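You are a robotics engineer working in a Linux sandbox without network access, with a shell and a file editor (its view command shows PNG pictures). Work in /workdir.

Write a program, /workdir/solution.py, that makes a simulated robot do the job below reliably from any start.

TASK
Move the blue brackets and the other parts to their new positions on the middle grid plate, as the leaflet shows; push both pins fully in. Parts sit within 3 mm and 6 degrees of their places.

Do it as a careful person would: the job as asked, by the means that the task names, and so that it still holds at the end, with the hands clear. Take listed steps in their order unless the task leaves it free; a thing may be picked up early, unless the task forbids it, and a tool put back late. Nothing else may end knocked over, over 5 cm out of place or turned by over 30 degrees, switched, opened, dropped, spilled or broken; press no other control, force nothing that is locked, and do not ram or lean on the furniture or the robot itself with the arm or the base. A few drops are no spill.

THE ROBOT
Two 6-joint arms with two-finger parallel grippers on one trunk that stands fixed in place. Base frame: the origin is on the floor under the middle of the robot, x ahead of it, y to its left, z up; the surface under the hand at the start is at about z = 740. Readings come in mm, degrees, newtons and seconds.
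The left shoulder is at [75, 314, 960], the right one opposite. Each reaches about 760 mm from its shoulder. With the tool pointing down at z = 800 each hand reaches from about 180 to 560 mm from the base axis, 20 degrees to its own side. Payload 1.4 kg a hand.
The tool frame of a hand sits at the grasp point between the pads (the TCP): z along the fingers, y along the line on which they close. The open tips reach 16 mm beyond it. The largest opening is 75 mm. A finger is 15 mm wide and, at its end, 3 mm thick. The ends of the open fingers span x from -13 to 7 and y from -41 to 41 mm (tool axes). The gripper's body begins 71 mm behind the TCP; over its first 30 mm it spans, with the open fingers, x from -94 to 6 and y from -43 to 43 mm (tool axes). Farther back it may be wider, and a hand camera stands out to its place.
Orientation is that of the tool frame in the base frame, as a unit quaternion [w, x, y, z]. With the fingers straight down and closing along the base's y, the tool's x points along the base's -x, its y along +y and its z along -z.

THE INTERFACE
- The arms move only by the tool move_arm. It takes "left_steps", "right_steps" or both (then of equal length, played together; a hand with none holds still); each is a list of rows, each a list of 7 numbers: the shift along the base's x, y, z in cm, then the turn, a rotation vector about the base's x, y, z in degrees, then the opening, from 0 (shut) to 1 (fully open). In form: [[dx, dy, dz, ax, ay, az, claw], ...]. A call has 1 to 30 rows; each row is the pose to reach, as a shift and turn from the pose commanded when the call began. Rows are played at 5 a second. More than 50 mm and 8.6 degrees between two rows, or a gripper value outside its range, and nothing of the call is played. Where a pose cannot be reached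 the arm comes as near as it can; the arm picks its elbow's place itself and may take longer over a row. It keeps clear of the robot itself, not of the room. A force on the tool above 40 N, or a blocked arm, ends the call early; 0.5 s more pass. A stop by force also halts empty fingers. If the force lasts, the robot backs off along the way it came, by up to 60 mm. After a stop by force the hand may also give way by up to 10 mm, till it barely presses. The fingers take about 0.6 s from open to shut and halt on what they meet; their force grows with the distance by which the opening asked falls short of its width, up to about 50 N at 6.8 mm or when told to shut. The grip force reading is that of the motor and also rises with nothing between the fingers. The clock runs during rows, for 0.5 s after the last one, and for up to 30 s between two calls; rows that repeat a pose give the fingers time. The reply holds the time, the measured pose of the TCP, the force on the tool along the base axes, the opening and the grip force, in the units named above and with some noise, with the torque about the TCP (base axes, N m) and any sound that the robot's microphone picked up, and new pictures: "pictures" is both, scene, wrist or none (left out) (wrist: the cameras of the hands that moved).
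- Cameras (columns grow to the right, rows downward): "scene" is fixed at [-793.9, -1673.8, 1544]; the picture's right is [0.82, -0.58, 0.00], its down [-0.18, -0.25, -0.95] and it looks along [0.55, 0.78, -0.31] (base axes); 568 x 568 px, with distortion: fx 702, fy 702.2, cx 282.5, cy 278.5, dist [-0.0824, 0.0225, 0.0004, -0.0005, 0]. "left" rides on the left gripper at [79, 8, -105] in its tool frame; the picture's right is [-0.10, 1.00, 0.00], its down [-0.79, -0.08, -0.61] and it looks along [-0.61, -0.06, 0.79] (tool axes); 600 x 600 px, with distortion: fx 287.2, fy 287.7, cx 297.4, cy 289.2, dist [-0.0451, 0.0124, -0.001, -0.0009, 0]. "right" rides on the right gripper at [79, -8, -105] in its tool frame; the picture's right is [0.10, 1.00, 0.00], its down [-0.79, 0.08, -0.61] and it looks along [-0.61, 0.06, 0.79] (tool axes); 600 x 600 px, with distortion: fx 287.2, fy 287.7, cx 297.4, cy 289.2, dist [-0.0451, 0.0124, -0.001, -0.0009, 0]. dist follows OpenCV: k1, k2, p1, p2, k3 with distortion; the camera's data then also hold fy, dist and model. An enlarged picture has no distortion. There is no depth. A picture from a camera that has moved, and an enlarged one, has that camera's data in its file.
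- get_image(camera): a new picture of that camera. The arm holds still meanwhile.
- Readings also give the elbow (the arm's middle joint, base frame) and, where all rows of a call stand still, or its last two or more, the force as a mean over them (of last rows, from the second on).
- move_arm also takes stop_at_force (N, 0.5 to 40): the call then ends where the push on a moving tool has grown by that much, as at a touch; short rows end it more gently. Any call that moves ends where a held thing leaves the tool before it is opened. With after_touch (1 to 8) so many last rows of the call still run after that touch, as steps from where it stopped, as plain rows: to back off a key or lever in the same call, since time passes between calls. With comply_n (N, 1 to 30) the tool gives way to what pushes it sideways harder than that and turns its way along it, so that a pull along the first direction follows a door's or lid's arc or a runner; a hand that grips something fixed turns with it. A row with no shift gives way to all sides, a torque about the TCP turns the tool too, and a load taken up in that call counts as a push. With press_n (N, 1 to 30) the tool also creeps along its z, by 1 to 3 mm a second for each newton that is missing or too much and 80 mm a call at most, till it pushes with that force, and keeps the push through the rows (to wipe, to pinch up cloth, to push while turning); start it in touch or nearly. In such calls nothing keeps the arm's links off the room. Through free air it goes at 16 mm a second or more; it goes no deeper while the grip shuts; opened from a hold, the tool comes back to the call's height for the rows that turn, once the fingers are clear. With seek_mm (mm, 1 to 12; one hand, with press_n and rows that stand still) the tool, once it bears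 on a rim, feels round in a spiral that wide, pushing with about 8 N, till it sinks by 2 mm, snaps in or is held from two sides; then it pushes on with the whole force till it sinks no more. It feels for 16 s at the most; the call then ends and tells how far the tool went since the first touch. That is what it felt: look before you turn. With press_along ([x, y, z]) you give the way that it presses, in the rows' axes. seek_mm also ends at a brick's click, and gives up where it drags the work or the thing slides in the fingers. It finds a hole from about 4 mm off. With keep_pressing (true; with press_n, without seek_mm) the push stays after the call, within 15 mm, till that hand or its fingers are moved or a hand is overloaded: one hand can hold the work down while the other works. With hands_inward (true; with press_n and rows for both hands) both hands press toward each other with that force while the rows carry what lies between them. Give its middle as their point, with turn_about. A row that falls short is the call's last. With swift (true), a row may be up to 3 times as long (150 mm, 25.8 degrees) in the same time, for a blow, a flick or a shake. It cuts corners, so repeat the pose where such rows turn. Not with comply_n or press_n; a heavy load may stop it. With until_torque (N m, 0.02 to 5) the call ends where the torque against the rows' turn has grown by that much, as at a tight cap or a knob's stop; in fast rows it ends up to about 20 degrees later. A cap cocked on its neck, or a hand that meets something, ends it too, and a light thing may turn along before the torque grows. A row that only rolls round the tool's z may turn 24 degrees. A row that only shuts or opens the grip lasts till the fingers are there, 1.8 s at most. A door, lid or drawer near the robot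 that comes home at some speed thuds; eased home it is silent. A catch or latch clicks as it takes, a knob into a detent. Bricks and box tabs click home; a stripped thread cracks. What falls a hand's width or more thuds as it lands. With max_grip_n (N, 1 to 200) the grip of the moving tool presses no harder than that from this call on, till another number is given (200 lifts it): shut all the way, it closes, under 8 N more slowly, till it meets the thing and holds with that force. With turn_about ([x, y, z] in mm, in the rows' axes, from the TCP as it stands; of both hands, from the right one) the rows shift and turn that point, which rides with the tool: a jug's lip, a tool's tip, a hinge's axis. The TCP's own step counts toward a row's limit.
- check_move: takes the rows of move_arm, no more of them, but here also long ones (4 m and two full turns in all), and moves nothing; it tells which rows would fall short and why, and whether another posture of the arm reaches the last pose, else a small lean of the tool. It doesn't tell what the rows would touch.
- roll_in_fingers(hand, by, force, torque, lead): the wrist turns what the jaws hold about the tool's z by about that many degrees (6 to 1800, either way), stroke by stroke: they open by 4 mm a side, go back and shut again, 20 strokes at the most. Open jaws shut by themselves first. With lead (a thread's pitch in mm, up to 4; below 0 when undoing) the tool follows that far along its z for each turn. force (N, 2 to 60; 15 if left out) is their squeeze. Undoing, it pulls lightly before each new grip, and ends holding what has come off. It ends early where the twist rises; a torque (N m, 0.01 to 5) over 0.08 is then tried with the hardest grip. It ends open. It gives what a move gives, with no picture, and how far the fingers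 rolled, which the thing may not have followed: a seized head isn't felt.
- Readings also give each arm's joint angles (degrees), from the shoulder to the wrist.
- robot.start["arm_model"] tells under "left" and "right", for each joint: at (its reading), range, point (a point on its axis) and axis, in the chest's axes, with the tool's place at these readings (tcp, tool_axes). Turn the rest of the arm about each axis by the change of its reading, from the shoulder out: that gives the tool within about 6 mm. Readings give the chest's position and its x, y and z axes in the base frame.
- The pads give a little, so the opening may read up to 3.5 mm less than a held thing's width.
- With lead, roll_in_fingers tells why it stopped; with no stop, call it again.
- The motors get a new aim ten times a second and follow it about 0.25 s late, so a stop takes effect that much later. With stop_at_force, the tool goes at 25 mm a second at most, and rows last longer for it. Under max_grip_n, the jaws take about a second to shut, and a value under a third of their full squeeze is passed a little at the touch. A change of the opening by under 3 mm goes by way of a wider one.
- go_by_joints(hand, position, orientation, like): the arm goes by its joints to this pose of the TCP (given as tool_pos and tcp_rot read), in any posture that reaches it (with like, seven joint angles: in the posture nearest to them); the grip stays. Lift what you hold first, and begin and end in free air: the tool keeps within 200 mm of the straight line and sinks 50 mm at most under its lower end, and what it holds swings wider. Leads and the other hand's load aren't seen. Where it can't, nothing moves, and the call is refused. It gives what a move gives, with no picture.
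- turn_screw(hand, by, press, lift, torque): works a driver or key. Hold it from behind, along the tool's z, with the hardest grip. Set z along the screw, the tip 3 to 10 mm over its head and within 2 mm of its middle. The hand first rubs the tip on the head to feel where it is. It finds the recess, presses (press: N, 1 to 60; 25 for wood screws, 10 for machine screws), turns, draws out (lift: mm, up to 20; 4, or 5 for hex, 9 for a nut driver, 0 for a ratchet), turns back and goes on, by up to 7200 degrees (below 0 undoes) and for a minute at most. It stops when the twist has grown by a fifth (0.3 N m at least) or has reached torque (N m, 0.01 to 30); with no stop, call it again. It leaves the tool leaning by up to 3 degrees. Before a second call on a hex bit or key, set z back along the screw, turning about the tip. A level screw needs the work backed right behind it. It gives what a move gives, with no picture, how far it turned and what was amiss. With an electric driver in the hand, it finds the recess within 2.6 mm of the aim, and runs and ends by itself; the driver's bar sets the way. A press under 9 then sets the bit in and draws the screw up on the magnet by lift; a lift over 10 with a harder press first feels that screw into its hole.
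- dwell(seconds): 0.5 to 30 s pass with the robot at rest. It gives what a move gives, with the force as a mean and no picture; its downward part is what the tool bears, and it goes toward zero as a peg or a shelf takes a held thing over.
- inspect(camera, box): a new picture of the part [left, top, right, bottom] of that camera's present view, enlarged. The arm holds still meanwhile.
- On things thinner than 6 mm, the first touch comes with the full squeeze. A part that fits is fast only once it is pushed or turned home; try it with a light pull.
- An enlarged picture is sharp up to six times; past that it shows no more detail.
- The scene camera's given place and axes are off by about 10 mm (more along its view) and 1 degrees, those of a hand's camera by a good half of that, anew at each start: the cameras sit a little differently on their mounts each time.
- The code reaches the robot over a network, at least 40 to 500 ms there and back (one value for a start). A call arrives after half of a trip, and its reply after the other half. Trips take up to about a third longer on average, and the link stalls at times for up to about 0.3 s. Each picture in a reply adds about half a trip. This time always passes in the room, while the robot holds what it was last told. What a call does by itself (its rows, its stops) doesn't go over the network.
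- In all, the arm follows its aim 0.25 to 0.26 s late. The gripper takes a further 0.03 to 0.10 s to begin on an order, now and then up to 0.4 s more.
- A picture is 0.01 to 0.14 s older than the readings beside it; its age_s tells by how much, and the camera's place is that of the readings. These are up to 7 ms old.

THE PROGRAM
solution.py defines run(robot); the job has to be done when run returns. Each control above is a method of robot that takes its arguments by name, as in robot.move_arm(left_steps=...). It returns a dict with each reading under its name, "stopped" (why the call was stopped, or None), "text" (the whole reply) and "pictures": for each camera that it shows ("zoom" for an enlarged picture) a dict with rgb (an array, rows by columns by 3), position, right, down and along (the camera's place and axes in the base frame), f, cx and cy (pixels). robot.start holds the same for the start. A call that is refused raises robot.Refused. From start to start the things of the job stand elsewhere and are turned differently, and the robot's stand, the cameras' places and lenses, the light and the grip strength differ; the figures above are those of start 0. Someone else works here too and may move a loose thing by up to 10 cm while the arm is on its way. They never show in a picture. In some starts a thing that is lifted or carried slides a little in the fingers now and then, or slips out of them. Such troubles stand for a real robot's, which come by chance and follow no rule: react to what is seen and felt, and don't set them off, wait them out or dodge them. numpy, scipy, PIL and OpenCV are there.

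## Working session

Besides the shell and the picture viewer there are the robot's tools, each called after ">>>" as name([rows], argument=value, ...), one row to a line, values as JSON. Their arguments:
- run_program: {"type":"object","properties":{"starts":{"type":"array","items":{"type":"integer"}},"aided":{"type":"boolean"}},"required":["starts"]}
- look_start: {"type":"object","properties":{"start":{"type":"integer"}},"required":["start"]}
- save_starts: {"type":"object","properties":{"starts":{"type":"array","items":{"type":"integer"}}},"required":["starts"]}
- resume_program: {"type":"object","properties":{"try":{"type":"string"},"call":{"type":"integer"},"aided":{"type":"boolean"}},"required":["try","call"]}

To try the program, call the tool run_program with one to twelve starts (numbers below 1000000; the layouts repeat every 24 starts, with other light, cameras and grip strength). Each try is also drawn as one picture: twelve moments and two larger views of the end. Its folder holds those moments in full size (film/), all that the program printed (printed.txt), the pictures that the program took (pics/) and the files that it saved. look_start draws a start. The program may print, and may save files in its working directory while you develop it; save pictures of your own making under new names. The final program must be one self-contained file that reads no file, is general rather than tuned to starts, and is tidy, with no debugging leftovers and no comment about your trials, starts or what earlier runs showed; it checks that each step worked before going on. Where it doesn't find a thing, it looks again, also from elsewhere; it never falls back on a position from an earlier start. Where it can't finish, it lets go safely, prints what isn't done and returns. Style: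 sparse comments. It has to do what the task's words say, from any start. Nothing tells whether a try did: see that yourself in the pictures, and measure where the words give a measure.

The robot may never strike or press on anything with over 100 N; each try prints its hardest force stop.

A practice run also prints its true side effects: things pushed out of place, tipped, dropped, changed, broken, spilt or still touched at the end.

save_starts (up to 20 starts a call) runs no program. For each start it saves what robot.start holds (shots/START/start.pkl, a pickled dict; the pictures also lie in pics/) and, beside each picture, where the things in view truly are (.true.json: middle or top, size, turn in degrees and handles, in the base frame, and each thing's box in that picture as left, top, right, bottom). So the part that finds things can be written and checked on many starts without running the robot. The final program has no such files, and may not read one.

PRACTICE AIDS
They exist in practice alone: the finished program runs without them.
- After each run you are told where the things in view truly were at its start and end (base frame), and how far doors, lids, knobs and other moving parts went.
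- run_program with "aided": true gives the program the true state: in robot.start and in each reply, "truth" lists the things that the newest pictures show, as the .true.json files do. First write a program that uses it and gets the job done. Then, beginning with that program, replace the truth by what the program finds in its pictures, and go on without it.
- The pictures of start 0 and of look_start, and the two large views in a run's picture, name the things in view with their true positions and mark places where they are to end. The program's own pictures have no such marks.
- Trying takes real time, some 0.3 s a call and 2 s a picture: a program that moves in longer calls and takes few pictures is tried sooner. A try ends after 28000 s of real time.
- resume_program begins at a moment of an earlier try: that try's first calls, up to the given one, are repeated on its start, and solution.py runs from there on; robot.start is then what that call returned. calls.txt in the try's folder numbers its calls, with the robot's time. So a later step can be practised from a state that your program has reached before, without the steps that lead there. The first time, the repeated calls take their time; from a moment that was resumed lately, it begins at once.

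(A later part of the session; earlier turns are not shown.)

```bash
cd /workdir; ls; wc -l src/*.py; cat build.py; cat opt0.py opt.py
```

```text
build.py
devlib.py
devtail.py
dims.py
dl.py
drops1.pkl
drops2.pkl
ed.py
exp1.py
exp2.py
fing.py
fix.pkl
kin.py
lab.py
lag.py
lag_13_left.npy
lag_13_right.npy
lag_14_left.npy
lag_14_right.npy
lg.sh
loc.pkl
mm.py
mont.py
o.png
o1.txt
o2.jpg
o2.png
o2.txt
opt.py
opt0.py
pics
runs
shots
snap
solution.py
src
src_v1
src_v2
src_v3
src_v4
src_v5
start0
t1.py
t10.py
t11.py
t12.py
t13.py
t14.py
t15.py
t16.py
t17.py
t18.py
t19.py
t2.py
t20.py
t21.py
t3.py
t4.py
t5.py
t6.py
t7.py
t8.py
t9.py
v1.py
v2.py
v3.py
v4.py
v5.py
v6.py
v7.py
v8.py
views.pkl
vis0.py
w1.py
w2.py
w2b.py
w3.py
w4.py
w5.py
w6.py
w7.py
x1.py
x2.py
x3.py
y1.py
y2.py
y3.py
y4.py
y5.py
   77 src/a_head.py
  117 src/b_shapes.py
   61 src/c_view.py
  139 src/d_fit.py
   56 src/e_models.py
  175 src/f_arm.py
  162 src/g_hand.py
  240 src/h_plan.py
  161 src/i_find.py
  348 src/j_bench.py
  186 src/k_hands.py
  158 src/m_job.py
 1880 total
import glob,sys,re
src=''.join(open(f).read() for f in sorted(glob.glob('/workdir/src/[a-z]_*.py')))
if len(sys.argv)>1:
    out=src+open('/workdir/devtail.py').read()+open(sys.argv[1]).read()
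else:
    out=''.join(l for l in src.splitlines(True) if not l.rstrip().endswith('#dev')).rstrip()+'\n'
open('/workdir/solution.py','w').write(out)
compile(out,'solution.py','exec');print(len(out.splitlines()),'lines')

OPT.update(drops={'link': 1, 'first pin': 1, 'second pin': 1, 'strip': 1, 'second pillar': 1, 'third bracket': 1}, late=0.3)
```

```bash
cd /workdir; cat src/k_hands.py src/m_job.py
```

```text
# ---------------------------------------------------------------- handling

class Hands(Bench):
    """Picking, handing over and placing."""

    def refit(self, view, part, cov, pivot):
        return Fit(view, [part], [view.hand, *self.things(part, self.rests.get(part.name))], pivot, cov, 3)

    def see_held(self, arm, reply):
        """Measures how the part lies in the fingers."""
        self.check_hold(arm)
        view, part, pad = self.look(arm, reply), arm.held, apply(arm.T, PAD)
        axes = np.kron(np.eye(2), arm.T[:3, :3])
        fit = self.refit(view, part, axes @ arm.grip_cov @ axes.T + spread([0.4, 0.3, 0.4, 0.4, 0.6, 0.3], arm.T), pad)
        if fit.support < 0.85:
            wide = self.refit(view, part, spread([6, 1, 6, 5, 10, 2], arm.T), pad)
            fit = wide if wide.support > fit.support + 0.08 else fit
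        log('   held', part.name, fit.count, round(fit.support, 2), (fit.nudge.reshape(2, 3) @ arm.T[:3, :3]).ravel(), 'w', arm.width, 'F', arm.force)  #dev
        if fit.support > 0.4:
            part.put(fit.move @ part.T)
            arm.grip, arm.grip_cov = inv(arm.T) @ part.T, axes.T @ fit.cov @ axes
        shot(self, view)  #dev

    def shut_on(self, arm, part, grasp):
        """Shuts the fingers; the pads centre the part and lay it flat between them."""
        arm.play([arm.aim] * 5, opening=0)
        log('   shut', gap(arm.T, part.T @ grasp.taking), arm.force, arm.width, 'for', grasp.width)  #dev
        if not max(grasp.width - 7, 1.5) < arm.width < grasp.width + 9:
            arm.play([arm.aim] * 3, opening=grasp.opening)
            raise Trouble(f"the fingers didn't get hold of the {part.name}")
        off = gap(inv(arm.T) @ part.T @ grasp.taking @ pose(PAD), pose(PAD)) * (1, 0, 1, 0, 1, 0)
        arm.held, arm.held_width = part, min(grasp.width, arm.width + 3)
        arm.grip = nudge(pose(PAD), off) @ pose(-PAD) @ inv(grasp.holding)
        arm.grip_cov = spread([1.3, 0.6, 1.3, 1.2, 2, 0.8])

    def reach(self, arm, tool):
        for _ in range(3):
            if norm(gap(tool, arm.T)[:3]) < 1.2:
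                return
            arm.correct(tool, step=5)

    def pick(self, arm, part, grasp):
        way = approach(part.T @ grasp.taking)
        view = self.look(arm, self.travel(arm, nudge(part.T @ grasp.taking, 26 * way), grasp.opening))
        doubt = spread([0.5] * 6 if part.seated else [2.5, 2.5, 1, 1, 1, 2])
        T, _, fit = refine(view, part, doubt, self.things(part, self.rests.get(part.name)))
        log('   there', fit.count, round(fit.support, 2), gap(T, part.T))  #dev
        shot(self, view)  #dev
        if fit.count > 20 and fit.support < 0.6:
            raise Trouble(f"the {part.name} is no longer where it was")
        if not part.seated:
            part.put(T)
        tool = part.T @ grasp.taking
        arm.correct(nudge(tool, 10 * way))
        self.reach(arm, tool)
        log('   at grasp', gap(arm.T, tool), arm.force)  #dev
        self.shut_on(arm, part, grasp)
        part.put(part.T)
        for lift in (22, 12, 12, 12):
            self.see_held(arm, arm.shift(lift * UP, step=4, picture=True))
            if clearance(apply(part.T, part.kind.points), self.things(part)) > 4:
                break

    def hand_over(self, giver, meeting):
        part, taker, grasp = giver.held, meeting.taker, meeting.grasp._replace(taking=meeting.grasp.holding)
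        self.see_held(giver, self.travel(giver, meeting.tool))
        hand = self.rests["giver"] = Thing("hand", hand_model(round(giver.width), True), giver.T, 2.0)
        try:
            reply = self.travel(taker, part.T @ grasp.taking @ pose(-80 * UP), grasp.opening)
            for back, doubt in ((50, 6), (25, 3), (10, 2), (0, 1.5)):
                giver.take(reply)
                self.check_hold(giver)
                view = self.look(taker, reply)
                fit = self.refit(view, part, spread([doubt] * 3 + [doubt / 2] * 3), apply(part.T, part.kind.centre))
                log('   offered', fit.count, round(fit.support, 2), fit.nudge, taker.force, giver.force)  #dev
                if fit.support > 0.5:
                    part.T, hand.T = fit.move @ part.T, fit.move @ hand.T
                shot(self, view)  #dev
                reply = taker.correct(part.T @ grasp.taking @ pose(-back * UP), step=4, picture=back > 0)
            self.reach(taker, part.T @ grasp.taking)
            self.shut_on(taker, part, grasp)
            giver.play([giver.aim] * 3, opening=min(giver.width + 14, WIDEST))
            giver.held = None
            giver.shift(-60 * giver.T[:3, 2], step=6)
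            giver.shift((0, 70 * giver.side, 0))
        finally:
            del self.rests["giver"]
            if giver.held:
                taker.shift(-80 * taker.T[:3, 2], step=6)
        giver.play(plan_travel(giver, giver.home, [*self.things(), Thing("hand", hand_model(WIDEST, True), taker.T)]))
        self.see_held(taker, None)

    def let_go(self, arm, opening):
        arm.play([arm.aim] * 3, opening=opening)
        arm.held = None
        arm.shift(30 * approach(arm.T), step=6)

    def place(self, arm, goal, opening):
        """Lines the held part up before its seat and feeds it in, looking after each step."""
        part, kind = arm.held, arm.held.kind
        out, clear = kind.way_out(goal), kind.lead + 3

        def tool_at(distance):
            return nudge(goal, out * distance) @ inv(arm.grip)

        def go(distance, pressing=(0, 0, 0)):
            reply = arm.correct(tool_at(distance), pressing, step=3, picture=True)
            self.see_held(arm, reply)
            miss = apply(part.T, kind.mates) - apply(goal, kind.mates)
            log('   off', gap(part.T, goal), reply["stopped"], 'lag', gap(arm.aim, arm.read)[:3])  #dev
            return np.inf if reply["stopped"] else norm(np.cross(miss, out)).max(), (miss @ out).max()

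        self.see_held(arm, self.travel(arm, tool_at(clear + 11)))
        for _ in range(4):
            depth = clear
            for _ in range(4):
                aside, height = go(clear)
                if aside < 2 and height < clear + 4 or aside == np.inf:
                    break
            for k, deeper in enumerate(kind.feed):
                if aside > 6 or height - depth > 11 or height < kind.down and aside < kind.play:
                    break
                depth = deeper
                aside, height = go(depth, out * (k > 0))
            if height < kind.down + 2.5 and aside < kind.play + 0.6:
                break
            log('   again', aside, height)  #dev
            arm.shift(out * (clear + 1 - depth + 8 * (aside > 6)), step=4)
        else:
            raise Trouble(f"the {part.name} won't go into its seat")
        if height - depth > 5:
            arm.shift(out * (height - depth - 3))
        self.let_go(arm, opening)
        part.put(nudge(goal, out * max(height, 0)) if kind is PIN else goal)

    def push_home(self, pin, goal):
        """Presses on the pin's head with the shut fingertips till it stops."""
        axis = goal[:3, 0]
        out = max((goal[:3, 3] - pin.T[:3, 3]) @ axis, 4)
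        turn = tool_turn(np.degrees(np.arctan2(axis[1], axis[0])), 38)
        home = pose(apply(goal, (-16, 0, 0)) - 5 * UP - apply(turn, (-8.2, 0, 16))) @ turn
        arm = max(self.arms, key=lambda arm: min(arm.chain.slack(arm.chain.solve(home)), 12)
                  - norm(gap(arm.aim, home)[:3]) / 100)
        self.look(arm, self.travel(arm, nudge(home, 16 * UP - (out + 22) * axis), 0))
        for beyond in (-out - 16, -out - 5, 7, 15):
            self.look(arm, arm.correct(nudge(home, beyond * axis), axis * (beyond > 7), step=3, picture=True))
            log('   pushed', gap(arm.T, home), 'lag', gap(arm.aim, arm.read)[:3], arm.force)  #dev
            if gap(arm.aim, arm.read)[:3] @ axis > 12:
                break
        arm.shift(-32 * axis, step=5)
        pin.put(goal)
        self.confirm(pin, goal)

    def lay_down(self, arm):
        """Lays the held part on one of the freest spots of the table before the plates."""
        part, others = arm.held, self.things(arm.held)
        points = np.vstack([hand_points(WIDEST), apply(arm.grip, part.kind.corners)])
        options = []
        for x, y, yaw in itertools.product((290, 340), range(-200, 201, 50), (-40, 0, 40)):
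            tool = pose((x, y, 0)) @ tool_turn(yaw, 10)
            tool[2, 3] = TABLE + 1.5 - apply(tool, points)[:, 2].min()
            room = min(thing.depth(apply(tool, points), 40).min() for thing in others)
            options.append((min(room, 2 * arm.chain.slack(arm.chain.solve(tool))) + 5 * self.rng.random(), tool))
        tool = max(options, key=lambda option: option[0])[1]
        self.look(arm, self.travel(arm, nudge(tool, 25 * UP)))
        arm.correct(tool, step=3)
        part.put(arm.T @ arm.grip)
        self.let_go(arm, min(arm.width + 18, WIDEST))
        self.lose(part)

    def confirm(self, part, seat):
        """Checks in a close picture that the part sits in that seat."""
        centre = apply(seat, part.kind.centre)
        sliding = {LINK: [2, 0.7, 0.5, 0.5, 0.3, 0.5], PIN: [2, 0.4, 0.4, 0, 0.5, 0.5]}
        doubt = spread(sliding.get(part.kind, [0.7] * 6), seat)
        for arm, view in self.tour(self.viewpoints(part, centre, 2)):
            view = self.close_up(arm, view, part, centre)
            T, _, fit = refine(view, part.at(seat), doubt, self.things(part, self.rests.get(part.name)), 4)
            log('   confirm', part.name, fit.count, round(fit.support, 2), gap(T, seat))  #dev
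            keep('confirm', self, part, seat, [view])  #dev
            shot(self, view)  #dev
            if fit.support > 0.6 and part.kind.apart(T, seat) < part.kind.snug:
                return self.settle_in(part, seat)
        raise Trouble(f"the {part.name} doesn't seem to sit in its place")


# ---------------------------------------------------------------- the job

Goal = namedtuple("Goal", "name kind colour T")
# The leaflet's steps in order: x, y, height and turn on the middle plate, seen from its front.
LEAFLET = [
    ("yellow riser", RISER, "yellow", (25, -50, 0), 90),
    ("red riser", RISER, "red", (25, 100, 0), 90),
    ("first bracket", BRACKET, "blue", (25, -50, 20), 90),
    ("second bracket", BRACKET, "blue", (25, 100, 20), 90),
    ("link", LINK, "grey", (25, 25, 29), 90),
    ("first pin", PIN, "plain", (11, -50, 42), 0),
    ("second pin", PIN, "plain", (11, 100, 42), 0),
    ("third bracket", BRACKET, "blue", (-50, -125, 0), 0),
    ("first pillar", PILLAR, "yellow", (-75, 75, 0), 0),
    ("second pillar", PILLAR, "yellow", (-75, -25, 0), 0),
    ("strip", STRIP, "black", (-75, 25, 18.2), 90),
]


class Job(Hands):
    def __init__(self, robot):
        super().__init__(robot)
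        self.kit = [Part(name, kind, colour) for name, kind, colour, _, _ in LEAFLET]
        self.failed = []

    def filled(self, goal):
        return any(part.seated and part.kind is goal.kind and part.colour == goal.colour
                   and part.kind.apart(part.T, goal.T) < 1 for part in self.parts)

    def planner(self, part, goal):
        middle, others = self.plates[0], self.things(part, self.rests.get("giver"))
        stations = seats_on(middle, part.kind)
        if part.kind is LINK:
            stations = [middle.T @ pose((-50, y, 0), (0, 0, 90)) for y in (-40, 0)]
        stations = [T for T in stations if part.kind.apart(T, part.T) > 5 and all(
            other.depth(apply(T, part.kind.points)).min() > 5 for other in self.parts if other is not part)]
        stations.sort(key=lambda T: norm(T[:3, 3] - MEETING))
        return Planner(self.arms, part.kind, goal.T, stations[:10], others, self.failed)

    def choose(self, goal):
        """Of the parts that suit a goal and aren't in place yet, the one that is easiest to bring."""
        spare = [part for part in self.kit if part.kind is goal.kind and part.colour == goal.colour
                 and not (part.seated and any(part.kind.apart(part.T, other.T) < 1 for other in self.goals))]
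        if len(spare) == 1:
            return spare[0]
        return min(spare, key=lambda part: self.planner(part, goal).take(part.T, part.kind.grasps, 6, 0)[0]
                   + norm(part.T[:3, 3] - goal.T[:3, 3]) / 500)

    def carry(self, part, goal):
        """Takes the part to its goal, or to a place from which it can be taken there."""
        planner = self.planner(part, goal)
        step = planner.first_step(part.T) or planner.any_grasp(part.T)
        if step is None:
            raise Stuck(f"the {part.name} lies where the fingers can't take it")
        arm, grasp, part.T = step
        log(part.name, '->', goal.name, arm.hand, describe(grasp, part.T, planner.onward(arm, grasp, 28, 2)[1]), 'call', len(self.robot.calls))  #dev
        self.failed = [*self.failed, (arm, grasp)]
        self.pick(arm, part, grasp)
        target = planner.onward(arm, grasp._replace(holding=inv(arm.grip)), 28, 2, EASE)[1]
        if isinstance(target, Meeting):
            log('   now', describe(grasp, part.T, target))  #dev
            self.hand_over(arm, target)
            arm, grasp = target.taker, target.grasp
            target = planner.onward(arm, grasp._replace(holding=inv(arm.grip)), 28, 1, EASE)[1]
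        if target is None:
            log('   laying down')  #dev
            return self.lay_down(arm)
        self.place(arm, target, grasp.opening)
        self.failed = []
        if part.kind is PIN:
            self.push_home(part, goal.T)
        elif part.kind is not LINK or LINK.apart(target, goal.T) < 1:
            self.confirm(part, target)

    def fill(self, goal, part):
        tip = apply(inv(goal.T), apply(part.T, [(0, 0, 0), (31, 0, 0)]))
        if part.kind is PIN and norm(tip[:, 1:]).max() < 4 and tip[1, 0] > 3:
            self.push_home(part, goal.T)
        else:
            self.carry(part, goal)

    def free_hands(self):
        for arm in self.arms:
            if arm.held:
                try:
                    self.lay_down(arm)
                except Trouble as trouble:
                    print(f"{trouble}.")
                    if arm.held:
                        self.let_go(arm, WIDEST)
            if arm.T[2, 3] < MEETING[2] - 10:
                arm.shift(min(MEETING[2] - arm.T[2, 3], 60) * approach(arm.T), step=6)

    def complete(self, goal):
        part = None
        for _ in range(ATTEMPTS):
            try:
                for lost in [other for other in self.kit if other not in self.parts]:
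                    self.find(lost)
                if not self.filled(goal):
                    part = part or self.choose(goal)
                    self.fill(goal, part)
                if self.filled(goal):
                    return
            except (Trouble, self.robot.Refused) as trouble:
                print(f"Looking again, since {trouble}.")
                log('TROUBLE', trouble, len(self.robot.calls))  #dev
                self.free_hands()
                self.lose(part)
        raise Stuck(f"the {goal.name} could not be put in its place")

    def review(self):
        """Looks over the finished fixture, where the strip vouches for the pillars that it hides."""
        views = [view for _, view in self.tour(self.viewpoints(None, apply(self.plates[0].T, (-25, 15, 30)), 2))]
        for part in reversed(self.kit):
            if part.kind is PILLAR and self.filled(self.goals[-1]):
                continue
            fits = [refine(view, part, spread([0.7] * 6), self.things(part), 2)[2] for view in views]
            log('review', part.name, [(fit.count, round(float(fit.support), 2)) for fit in fits])  #dev
            if not any(fit.support > 0.7 for fit in fits):
                try:
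                    self.confirm(part, part.T)
                except Trouble as trouble:
                    print(f"Looking again, since {trouble}.")
                    self.lose(part)
        shot(self, views[0])  #dev

    def work(self):
        views = self.survey()
        self.goals = [Goal(name, kind, colour, self.plates[0].T @ pose(place, (0, 0, turn)))
                      for name, kind, colour, place, turn in LEAFLET]
        for part in sorted(self.kit, key=lambda part: (part.colour in PLAIN, -part.kind.radius)):
            self.find(part, views)
        for _ in range(3):
            for goal in self.goals:
                if skip(self, goal): continue  #dev
                self.complete(goal)
            if OPT['only']: return  #dev
            self.review()
            if all(map(self.filled, self.goals)):
                return

    def withdraw(self):
        self.free_hands()
        for arm in self.arms:
            arm.play(plan_travel(arm, arm.home, self.things()), opening=WIDEST)


def run(robot):
    job = Job(robot)
    for stage in (job.work, job.withdraw):
        try:
            stage()
        except Exception as reason:
            print(f"Stopped: {reason}.")
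            log(traceback.format_exc())  #dev
    undone = [goal.name for goal in job.goals if not job.filled(goal)] if job.goals else ["the whole job"]
    print(f"Not done: {', '.join(undone)}." if undone else "All parts are in place and both pins are home.")
```

```bash
cd /workdir; cat src/a_head.py src/b_shapes.py src/c_view.py src/d_fit.py src/e_models.py
```

```text
"""Rebuilds the test fixture on the middle grid plate, guided by the hand cameras.

Poses are 4x4 matrices in mm. The hole grids fix where a camera truly is; parts are
found by fitting their outlines to the edges in its picture.
"""
import itertools
from collections import namedtuple
from functools import cached_property, lru_cache

import cv2
import numpy as np
from scipy.spatial import ConvexHull
from scipy.spatial.transform import Rotation

PITCH = 50.0
TABLE = 740.0
EYE = 23.1
WIDEST = 75.0
ATTEMPTS = 10
WORKSPACE = (200, -620), (800, 620)
PARKING, HANDOVER = 3.0, 6.0
LEAST_BEND = 25.0
EASE = 3.0
MOST_LAG = np.array([8, 8, 12, 3, 3, 3])
JOINTS = [0, 1, 3, 4, 5, 6]
MEETING = np.array([400.0, 0, 880])
PAD = np.array([-1.5, 0, 10])
UP = np.array([0.0, 0.0, 1.0])


# ---------------------------------------------------------------- poses

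def pose(p=(0, 0, 0), turn=(0, 0, 0)):
    T = np.eye(4)
    T[:3, :3] = cv2.Rodrigues(np.radians(np.array(turn, float)))[0]
    T[:3, 3] = p
    return T


def inv(T):
    out = np.eye(4)
    out[:3, :3] = T[:3, :3].T
    out[:3, 3] = -T[:3, :3].T @ T[:3, 3]
    return out


def apply(T, P):
    return np.asarray(P, float) @ T[:3, :3].T + T[:3, 3]


def nudge(T, d):
    """Shifts by d[:3] and turns by d[3:] degrees about the pose's origin, in base axes."""
    out = pose(T[:3, 3] + d[:3], d[3:] if len(d) > 3 else (0, 0, 0))
    out[:3, :3] = out[:3, :3] @ T[:3, :3]
    return out


def gap(A, B):
    """The nudge that takes B to A."""
    turn = Rotation.from_matrix(A[:3, :3] @ B[:3, :3].T).as_rotvec(degrees=True)
    return np.r_[A[:3, 3] - B[:3, 3], turn]


def norm(v):
    return np.linalg.norm(v, axis=-1)


def unit(v):
    return v / np.maximum(norm(v), 1e-9)[..., None]


def spread(sigmas, T=None):
    """Covariance of a pose from its sigmas along T's axes, or along the base's."""
    A = np.kron(np.eye(2), np.eye(3) if T is None else T[:3, :3])
    return A @ np.diag(np.square(np.array(sigmas, float))) @ A.T


# ---------------------------------------------------------------- shapes

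def trace(ends, inner, eye, step):
    """Points along edges, their outward normals, and points that must be in sight for them."""
    run = ends[:, 1] - ends[:, 0]
    total = np.r_[0, np.cumsum(norm(run))]
    s = np.arange(step / 2, total[-1], step)
    i = np.searchsorted(total, s) - 1
    P = ends[i, 0] + unit(run[i]) * (s - total[i])[:, None]
    N = unit(np.cross(run[i], P - eye))
    N *= np.sign(((P - inner) * N).sum(1))[:, None]
    return P, N, P + 0.3 * N + 1.2 * unit(eye - P)


class Solid:
    """A convex piece: its face planes, and its edges with the two faces at each."""
    tone = 0

    def __init__(self, points, drawn=True):
        hull = ConvexHull(points)
        self.drawn = drawn
        self.points = hull.points[hull.vertices]
        self.centre = self.points.mean(0)
        self.radius = norm(self.points - self.centre).max()
        _, first, face = np.unique(np.round(hull.equations, 3) + 0.0, axis=0,
                                   return_index=True, return_inverse=True)
        face = face.ravel()
        self.planes = hull.equations[first]
        edges = np.array([(*np.delete(hull.simplices[i], k), face[i], face[j])
                          for i, row in enumerate(hull.neighbors) for k, j in enumerate(row)
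                          if face[i] < face[j]])
        self.ends = hull.points[edges[:, :2]]
        self.faces = edges[:, 2:]

    def depth(self, P):
        """Signed distance of points, below zero inside."""
        return (P @ self.planes[:, :3].T + self.planes[:, 3]).max(-1)

    def blocks(self, eye, P, grow):
        a = self.planes[:, :3] @ eye + self.planes[:, 3] - grow
        b = (P - eye) @ self.planes[:, :3].T
        b[np.abs(b) < 1e-9] = 1e-9
        t = -a / b
        enter = np.where(b < 0, t, 0).max(1)
        leave = np.where(b > 0, t, 1).min(1)
        return enter < np.minimum(leave, 1)

    def outline(self, eye, step):
        front = self.planes[:, :3] @ eye + self.planes[:, 3] > 0
        return trace(self.ends[front[self.faces[:, 0]] != front[self.faces[:, 1]]], self.centre, eye, step)


class Wire:
    """A run of edges that is always seen as a silhouette."""
    drawn, tone = True, 0

    def __init__(self, points):
        self.centre = points.mean(0)
        self.ends = np.stack([points[:-1], points[1:]], 1)

    def outline(self, eye, step):
        return trace(self.ends, self.centre, eye, step)


class Ring:
    """A disc or a chamfered bore in a face; tone is -1 if darker inside, 1 if lighter."""
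    drawn = True

    def __init__(self, centre, radius, tone=0, chamfer=0.0, axis=UP):
        self.centre, self.axis = np.array(centre, float), np.array(axis, float)
        self.radius, self.tone, self.chamfer = radius, tone, chamfer
        u = unit(np.cross(self.axis, (1.0, 0.1, 0.2)))
        self.plane = np.array([u, np.cross(self.axis, u)])

    def outline(self, eye, step):
        out = arc(1, int(np.clip(9 * self.radius / step, 6, 24))) @ self.plane
        sight = unit(eye - self.centre)
        rise = sight @ self.axis
        rim = self.centre + (self.radius + self.chamfer) * out
        P = np.where((out @ sight > rise)[:, None], rim, rim - self.chamfer * (out + self.axis))
        N = unit(np.cross(np.cross(self.axis, out), P - eye))
        N *= np.sign((N * out).sum(1))[:, None]
        seen = slice(None if rise > 0.3 else 0)
        return P[seen], N[seen], rim[seen] + 0.4 * self.axis


def bevel(profile, lo, hi, c):
    """A convex outline drawn out from lo to hi along z, with chamfered rims."""
    profile = np.array(profile, float)
    side = unit(np.roll(profile, -1, 0) - profile)
    out = np.c_[side[:, 1], -side[:, 0]]
    out *= np.sign(((profile - profile.mean(0)) * out).sum(1))[:, None]
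    both = out + np.roll(out, 1, 0)
    inner = profile - c * both / (both * out).sum(1)[:, None]
    return np.vstack([np.c_[ring, np.full(len(ring), z)] for ring, z in
                      ((inner, lo), (profile, lo + c), (profile, hi - c), (inner, hi))])


def arc(r, n=24, lo=0.0, hi=360.0):
    a = np.radians(np.linspace(lo, hi, n, endpoint=hi - lo < 360))
    return r * np.c_[np.cos(a), np.sin(a)]


def slab(length, width, lo, hi, corner=1.5, c=0.6):
    centres = np.array([(1, 1), (-1, 1), (-1, -1), (1, -1)]) * (length / 2 - corner, width / 2 - corner)
    profile = np.vstack([p + arc(corner, 3, 90 * k, 90 * k + 90) for k, p in enumerate(centres)])
    return bevel(profile, lo, hi, c)


def lathe(*radius_at_z, n=20):
    return np.vstack([np.c_[arc(r, n), np.full(n, z)] for r, z in radius_at_z])


def box(x, y, z):
    return np.array(list(itertools.product(x, y, z)), float)


# ---------------------------------------------------------------- pictures

class View:
    """One picture with its lens, and the pose from which it is believed to be taken."""

    def __init__(self, picture):
        self.rgb = np.asarray(picture["rgb"], np.float32)
        self.smooth = cv2.GaussianBlur(self.rgb, (0, 0), 0.6)
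        self.f = np.array([picture["f"], picture.get("fy", picture["f"])], float)
        self.c = np.array([picture["cx"], picture["cy"]], float)
        self.dist = np.array(picture.get("dist", np.zeros(5)), float)
        axes = np.array([picture["right"], picture["down"], picture["along"]], float).T
        self.read = pose(picture["position"])
        self.read[:3, :3] = Rotation.from_matrix(axes).as_matrix()
        self.T = self.read

    @cached_property
    def edge_distance(self):
        """For each of eight edge directions, how far every pixel is from such an edge."""
        lifted = cv2.GaussianBlur(np.sqrt(self.rgb + 6) * 160, (0, 0), 1.0)
        gx, gy = cv2.Sobel(lifted, -1, 1, 0), cv2.Sobel(lifted, -1, 0, 1)
        best = np.hypot(gx, gy).argmax(2)[..., None]
        gx, gy = (np.take_along_axis(g, best, 2)[..., 0] for g in (gx, gy))
        edges = cv2.Canny(gx.astype(np.int16), gy.astype(np.int16), 130, 230, L2gradient=True) > 0
        angle = np.arctan2(gy, gx) * 8 / np.pi
        return np.stack([cv2.distanceTransform(np.uint8(~edges | (np.abs((angle - k + 4) % 8 - 4) > 1.1)),
                                               cv2.DIST_L2, 3) for k in range(8)])

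    @property
    def eye(self):
        return self.T[:3, 3]

    def project(self, P):
        X = (P - self.eye) @ self.T[:3, :3]
        z = np.maximum(X[..., 2], 1e-3)
        x, y = np.clip(X[..., 0] / z, -2, 2), np.clip(X[..., 1] / z, -2, 2)
        k1, k2, p1, p2, k3 = self.dist
        r = x * x + y * y
        g = 1 + r * (k1 + r * (k2 + r * k3))
        return np.stack([x * g + 2 * p1 * x * y + p2 * (r + 2 * x * x),
                         y * g + p1 * (r + 2 * y * y) + 2 * p2 * x * y], -1) * self.f + self.c

    def inside(self, uv, margin=3):
        size = np.array(self.rgb.shape[1::-1])
        return ((uv > margin) & (uv < size - 1 - margin)).all(-1)

    def rays(self, uv):
        K = np.array([[self.f[0], 0, self.c[0]], [0, self.f[1], self.c[1]], [0, 0, 1]])
        xy = cv2.undistortPoints(np.array(uv, float).reshape(-1, 1, 2), K, self.dist).reshape(-1, 2)
        return unit(np.c_[xy, np.ones(len(xy))] @ self.T[:3, :3].T)

    def on_level(self, uv, z):
        rays = self.rays(uv)
        return self.eye + rays * ((z - self.eye[2]) / np.minimum(rays[:, 2], -0.02))[:, None]

    def sample(self, uv, image=None):
        uv = uv.astype(np.float32)
        return cv2.remap(self.smooth if image is None else image, uv[..., 0], uv[..., 1],
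                         cv2.INTER_LINEAR, borderMode=cv2.BORDER_REPLICATE)


# ---------------------------------------------------------------- fitting outlines to edges

class Thing:
    """A model (solids and rings) at a pose; grow widens what it is taken to hide."""

    def __init__(self, name, model, T, grow=0.0):
        self.name, self.model, self.T, self.grow = name, model, T, grow
        self.solids = [piece for piece in model if isinstance(piece, Solid)]

    @cached_property
    def radius(self):
        return max(norm(solid.points).max() for solid in self.solids)

    def at(self, T):
        return Thing(self.name, self.model, T, self.grow)

    def hides(self, eye, P, grow):
        back = inv(self.T)
        eye, P = apply(back, eye), apply(back, P)
        sight = unit(P - eye)
        hidden = np.zeros(len(P), bool)
        for solid in self.solids:
            near = norm(np.cross(solid.centre - eye, sight)) < solid.radius + 2 * grow
            if near.any():
                hidden[near] |= solid.blocks(eye, P[near], grow)
        return hidden

    def depth(self, P, within=15.0):
        P = apply(inv(self.T), P)
        depth = np.full(len(P), float(within))
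        for solid in self.solids:
            near = norm(P - solid.centre) < solid.radius + within
            if near.any():
                depth[near] = np.minimum(depth[near], solid.depth(P[near]))
        return depth


class Outline:
    """The visible edge points of some things, and how a nudge about pivot moves them."""

    def __init__(self, view, things, others, pivot, step):
        rows = [np.zeros((0, 10))]
        for thing in things:
            eye = apply(inv(thing.T), view.eye)
            for piece in thing.model:
                if piece.drawn:
                    P, N, lit = piece.outline(eye, max(step * norm(piece.centre - eye) / view.f[0], 0.5))
                    rows.append(np.c_[apply(thing.T, P), N @ thing.T[:3, :3].T, apply(thing.T, lit),
                                      np.full(len(P), piece.tone)])
        rows = np.vstack(rows)
        keep = view.inside(view.project(rows[:, :3]), 5) & ((rows[:, :3] - view.eye) @ view.T[:3, 2] > 25)
        for thing, grow in [(t, 0.0) for t in things] + [(t, t.grow) for t in others]:
            keep[keep] = ~thing.hides(view.eye, rows[keep, 6:9], grow)
        self.P, N, self.tone = rows[keep, :3], rows[keep, 3:6], rows[keep, 9]
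        self.uv = view.project(self.P)
        by_shift = np.stack([view.project(self.P + 0.1 * e) - self.uv for e in np.eye(3)], -1) / 0.1
        self.motion = np.concatenate([by_shift, np.radians(np.cross((self.P - pivot)[:, None], by_shift))], -1)
        along = unit(np.einsum("nij,nj->ni", by_shift, np.cross(N, self.P - view.eye)))
        across = along[:, ::-1] * (1, -1)
        scale = np.einsum("ni,nij,nj->n", across, by_shift, N)
        self.normal, self.scale = across * np.sign(scale)[:, None], np.abs(scale)
        self.J = np.einsum("ni,nij->nj", self.normal, self.motion)

    def search(self, view, cov, centre):
        """Beam search for the nudge that lays the points on edges of their direction."""
        pick = np.linspace(0, len(self.uv) - 1, min(len(self.uv), 220)).astype(int)
        L = np.linalg.cholesky(cov + 1e-9 * np.eye(6))
        A = (self.motion[pick] @ L).reshape(-1, 6)
        _, reach, axes = np.linalg.svd(A, full_matrices=False)
        reach, L, A = reach / np.sqrt(len(pick)), L @ axes.T, (A @ axes.T).astype(np.float32)
        uv = (self.uv[pick] + self.motion[pick] @ centre).astype(np.float32)
        bins = np.round(np.arctan2(self.normal[pick, 1], self.normal[pick, 0]) * 8 / np.pi).astype(int) % 8
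        distance = view.edge_distance
        rng = np.random.default_rng(0)
        tolerance = np.clip(reach[0] / 5, 1.5, 7)
        z = 1.3 * rng.standard_normal((5000 if reach[0] > 10 else 1500, 6))
        while True:
            at = uv + (z.astype(np.float32) @ A.T).reshape(len(z), -1, 2) + 0.5
            d = distance[bins, at[..., 1].astype(int).clip(0, distance.shape[1] - 1),
                         at[..., 0].astype(int).clip(0, distance.shape[2] - 1)]
            score = (1 / (1 + (d / tolerance) ** 2)).mean(1) - 0.004 * (z ** 2).sum(1)
            if tolerance < 1.2:
                return centre + L @ z[score.argmax()]
            best = z[np.argsort(-score)[:40]]
            jitter = np.minimum(0.6 * tolerance / np.maximum(reach, 1e-6), 0.6)
            z = np.vstack([best, (best + jitter * rng.standard_normal((45, *best.shape))).reshape(-1, 6)])
            tolerance *= 0.72

    def measure(self, view, span):
        """Offset of the best edge along each normal in pixels, and its weight."""
        s = np.arange(-span - 1, span + 1.01, 0.5)
        line = self.uv[:, None] + s[:, None] * self.normal[:, None]
        side = 0.8 * self.normal[:, None, ::-1] * (1, -1)
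        profile = (view.sample(line - side) + view.sample(line) + view.sample(line + side)) / 3
        change = profile[:, 2:] - profile[:, :-2]
        strength = norm(change) * (self.tone[:, None] * change.sum(2) <= 0)
        a, b, c = strength[:, :-2], strength[:, 1:-1], strength[:, 2:]
        merit = b * ((b >= a) & (b > c)) * np.exp(-0.5 * (s[2:-2] / (0.7 * span)) ** 2)
        n, k = np.arange(len(merit)), merit.argmax(1)
        a, b, c = a[n, k], b[n, k], c[n, k]
        offset = s[2:-2][k] + 0.25 * (a - c) / np.minimum(a - 2 * b + c, -1e-6) * (merit[n, k] > 0)
        contrast = b / np.sqrt(profile.mean((1, 2)) + 6) * (merit[n, k] > 0)
        return offset, np.clip((contrast - 0.3) / 0.9, 0, 1)


class Fit:
    """Moves things as one body, within cov about pivot, till their outlines lie on edges."""

    def __init__(self, view, things, others, pivot, cov, step=5.0):
        self.move, self.support, self.info = np.eye(4), 0.0, np.zeros((6, 6))
        self.cov, self.nudge, d = cov, np.zeros(6), np.zeros(6)
        prior, frame = np.linalg.inv(cov + 1e-9 * np.eye(6)), pose(pivot)
        left = cov
        for span in (None, None, 3.0, 2.0, 2.0):
            moved = [t.at(self.move @ t.T) for t in things]
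            outline = Outline(view, moved, others, pivot + d[:3], step)
            self.count = len(outline.uv)
            if self.count < 12:
                self.move, self.support = np.eye(4), 0.0
                return
            if span is None:
                if np.einsum("ni,ij,nj->n", outline.J, left, outline.J).mean() < 1.5:
                    continue
                change, left = outline.search(view, left, np.zeros(6)), cov / 25
            else:
                offset, weight = outline.measure(view, span)
                sigma = np.hypot(0.3, 0.2 * outline.scale)
                change = np.zeros(6)
                for _ in range(5):
                    miss = (offset - outline.J @ change) / sigma
                    w = weight / sigma ** 2 / (1 + (miss / span) ** 2) ** 2 * min(1, (25 / self.count) ** 0.7)
                    self.info = outline.J.T * w @ outline.J
                    change = np.linalg.solve(self.info + prior, outline.J.T @ (w * offset) - prior @ d)
                self.support = ((weight > 0) & (np.abs(miss) < 2.8)).mean()
            d = gap(nudge(nudge(frame, d), change), frame)
            self.move = nudge(frame, d) @ inv(frame)
        self.nudge, self.cov = d, np.linalg.inv(self.info + prior)


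# ---------------------------------------------------------------- the kit (origin at the seat, x along the part)

def grid(nx, ny):
    return box(np.arange(nx) - (nx - 1) / 2, np.arange(ny) - (ny - 1) / 2, [0]) * PITCH


def peg(x):
    return Solid(lathe((4, 0), (4, -7), (2.6, -10), n=12) + (x, 0, 0))


def plate_model(nx, ny):
    return [Solid(slab(nx * PITCH - 0.2, ny * PITCH - 0.2, -20, 0, 4, 0.8)),
            *(Ring(p, 4.2, -1, 1.2) for p in grid(nx, ny))]


def riser_model():
    return [Solid(slab(74, 28, 0, 20, 2)), peg(-25), peg(25), *(Ring((x, 0, 20), 4.1, -1, 1.2) for x in (-25, 25))]


def bracket_model():
    profile = np.vstack([[(-17, 7), (17, 7)], arc(14, 13, 5, 175) + (0, EYE)])
    lugs = [Solid(bevel(profile, y, y + 7, 0.5)[:, [0, 2, 1]]) for y in (-14, 7)]
    return [Solid(slab(70, 28, 0, 9, 2)), *lugs, peg(-25), peg(25), *(Ring((x, 0, 9.2), 4, 1) for x in (-25, 25))]


def pillar_model():
    return [Solid(lathe((9.4, 0), (10, 0.6), (10, 17.6), (9.4, 18.2), n=28)),
            Solid(lathe((3, 17), (3, 24.5), (1.5, 27), n=12)), peg(0)]


def link_model():
    return [Solid(slab(180, 26, -6, 6, 4)[:, [0, 2, 1]] + (0, 0, 13)),
            *(Ring((x, 6 * side, 13), 7, 0, 1.2, (0, side, 0)) for x in (-36, -12, 12, 36) for side in (-1, 1))]


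def strip_model():
    return [Solid(slab(130, 50, 0, 6, 3, 0.4)), *(Ring((x, 0, 6), 3.6, 0, 1) for x in (-50, 50))]


def pin_model():
    """Its origin is under the head, and x runs to the tip."""
    return [Solid(lathe((7.3, -16), (8, -15.3), (8, -0.5), (7.5, 0))[:, [2, 0, 1]]),
            Solid(lathe((4, -1), (4, 31), (1.8, 38), n=12)[:, [2, 0, 1]])]


def cradle_model():
    """The room that the cradle may take up to either side of one of its pins."""
    rails = [Solid(box(x, y, (4, top)), drawn=False) for x, top in (((7, 15), 19), ((29, 37), 23))
             for y in ((-69, -4.5), (4.5, 69))]
    return [Solid(box((-16.5, 39.5), (-69, 69), (0, 7)), drawn=False), *rails]


HOLE = Solid(lathe((6.5, 0), (6.5, -0.5), n=10))
TRUNK = Thing("trunk", [Solid(box((-200, 180), (-455, 455), (-120, 130)), drawn=False)], pose(TABLE * UP))
```

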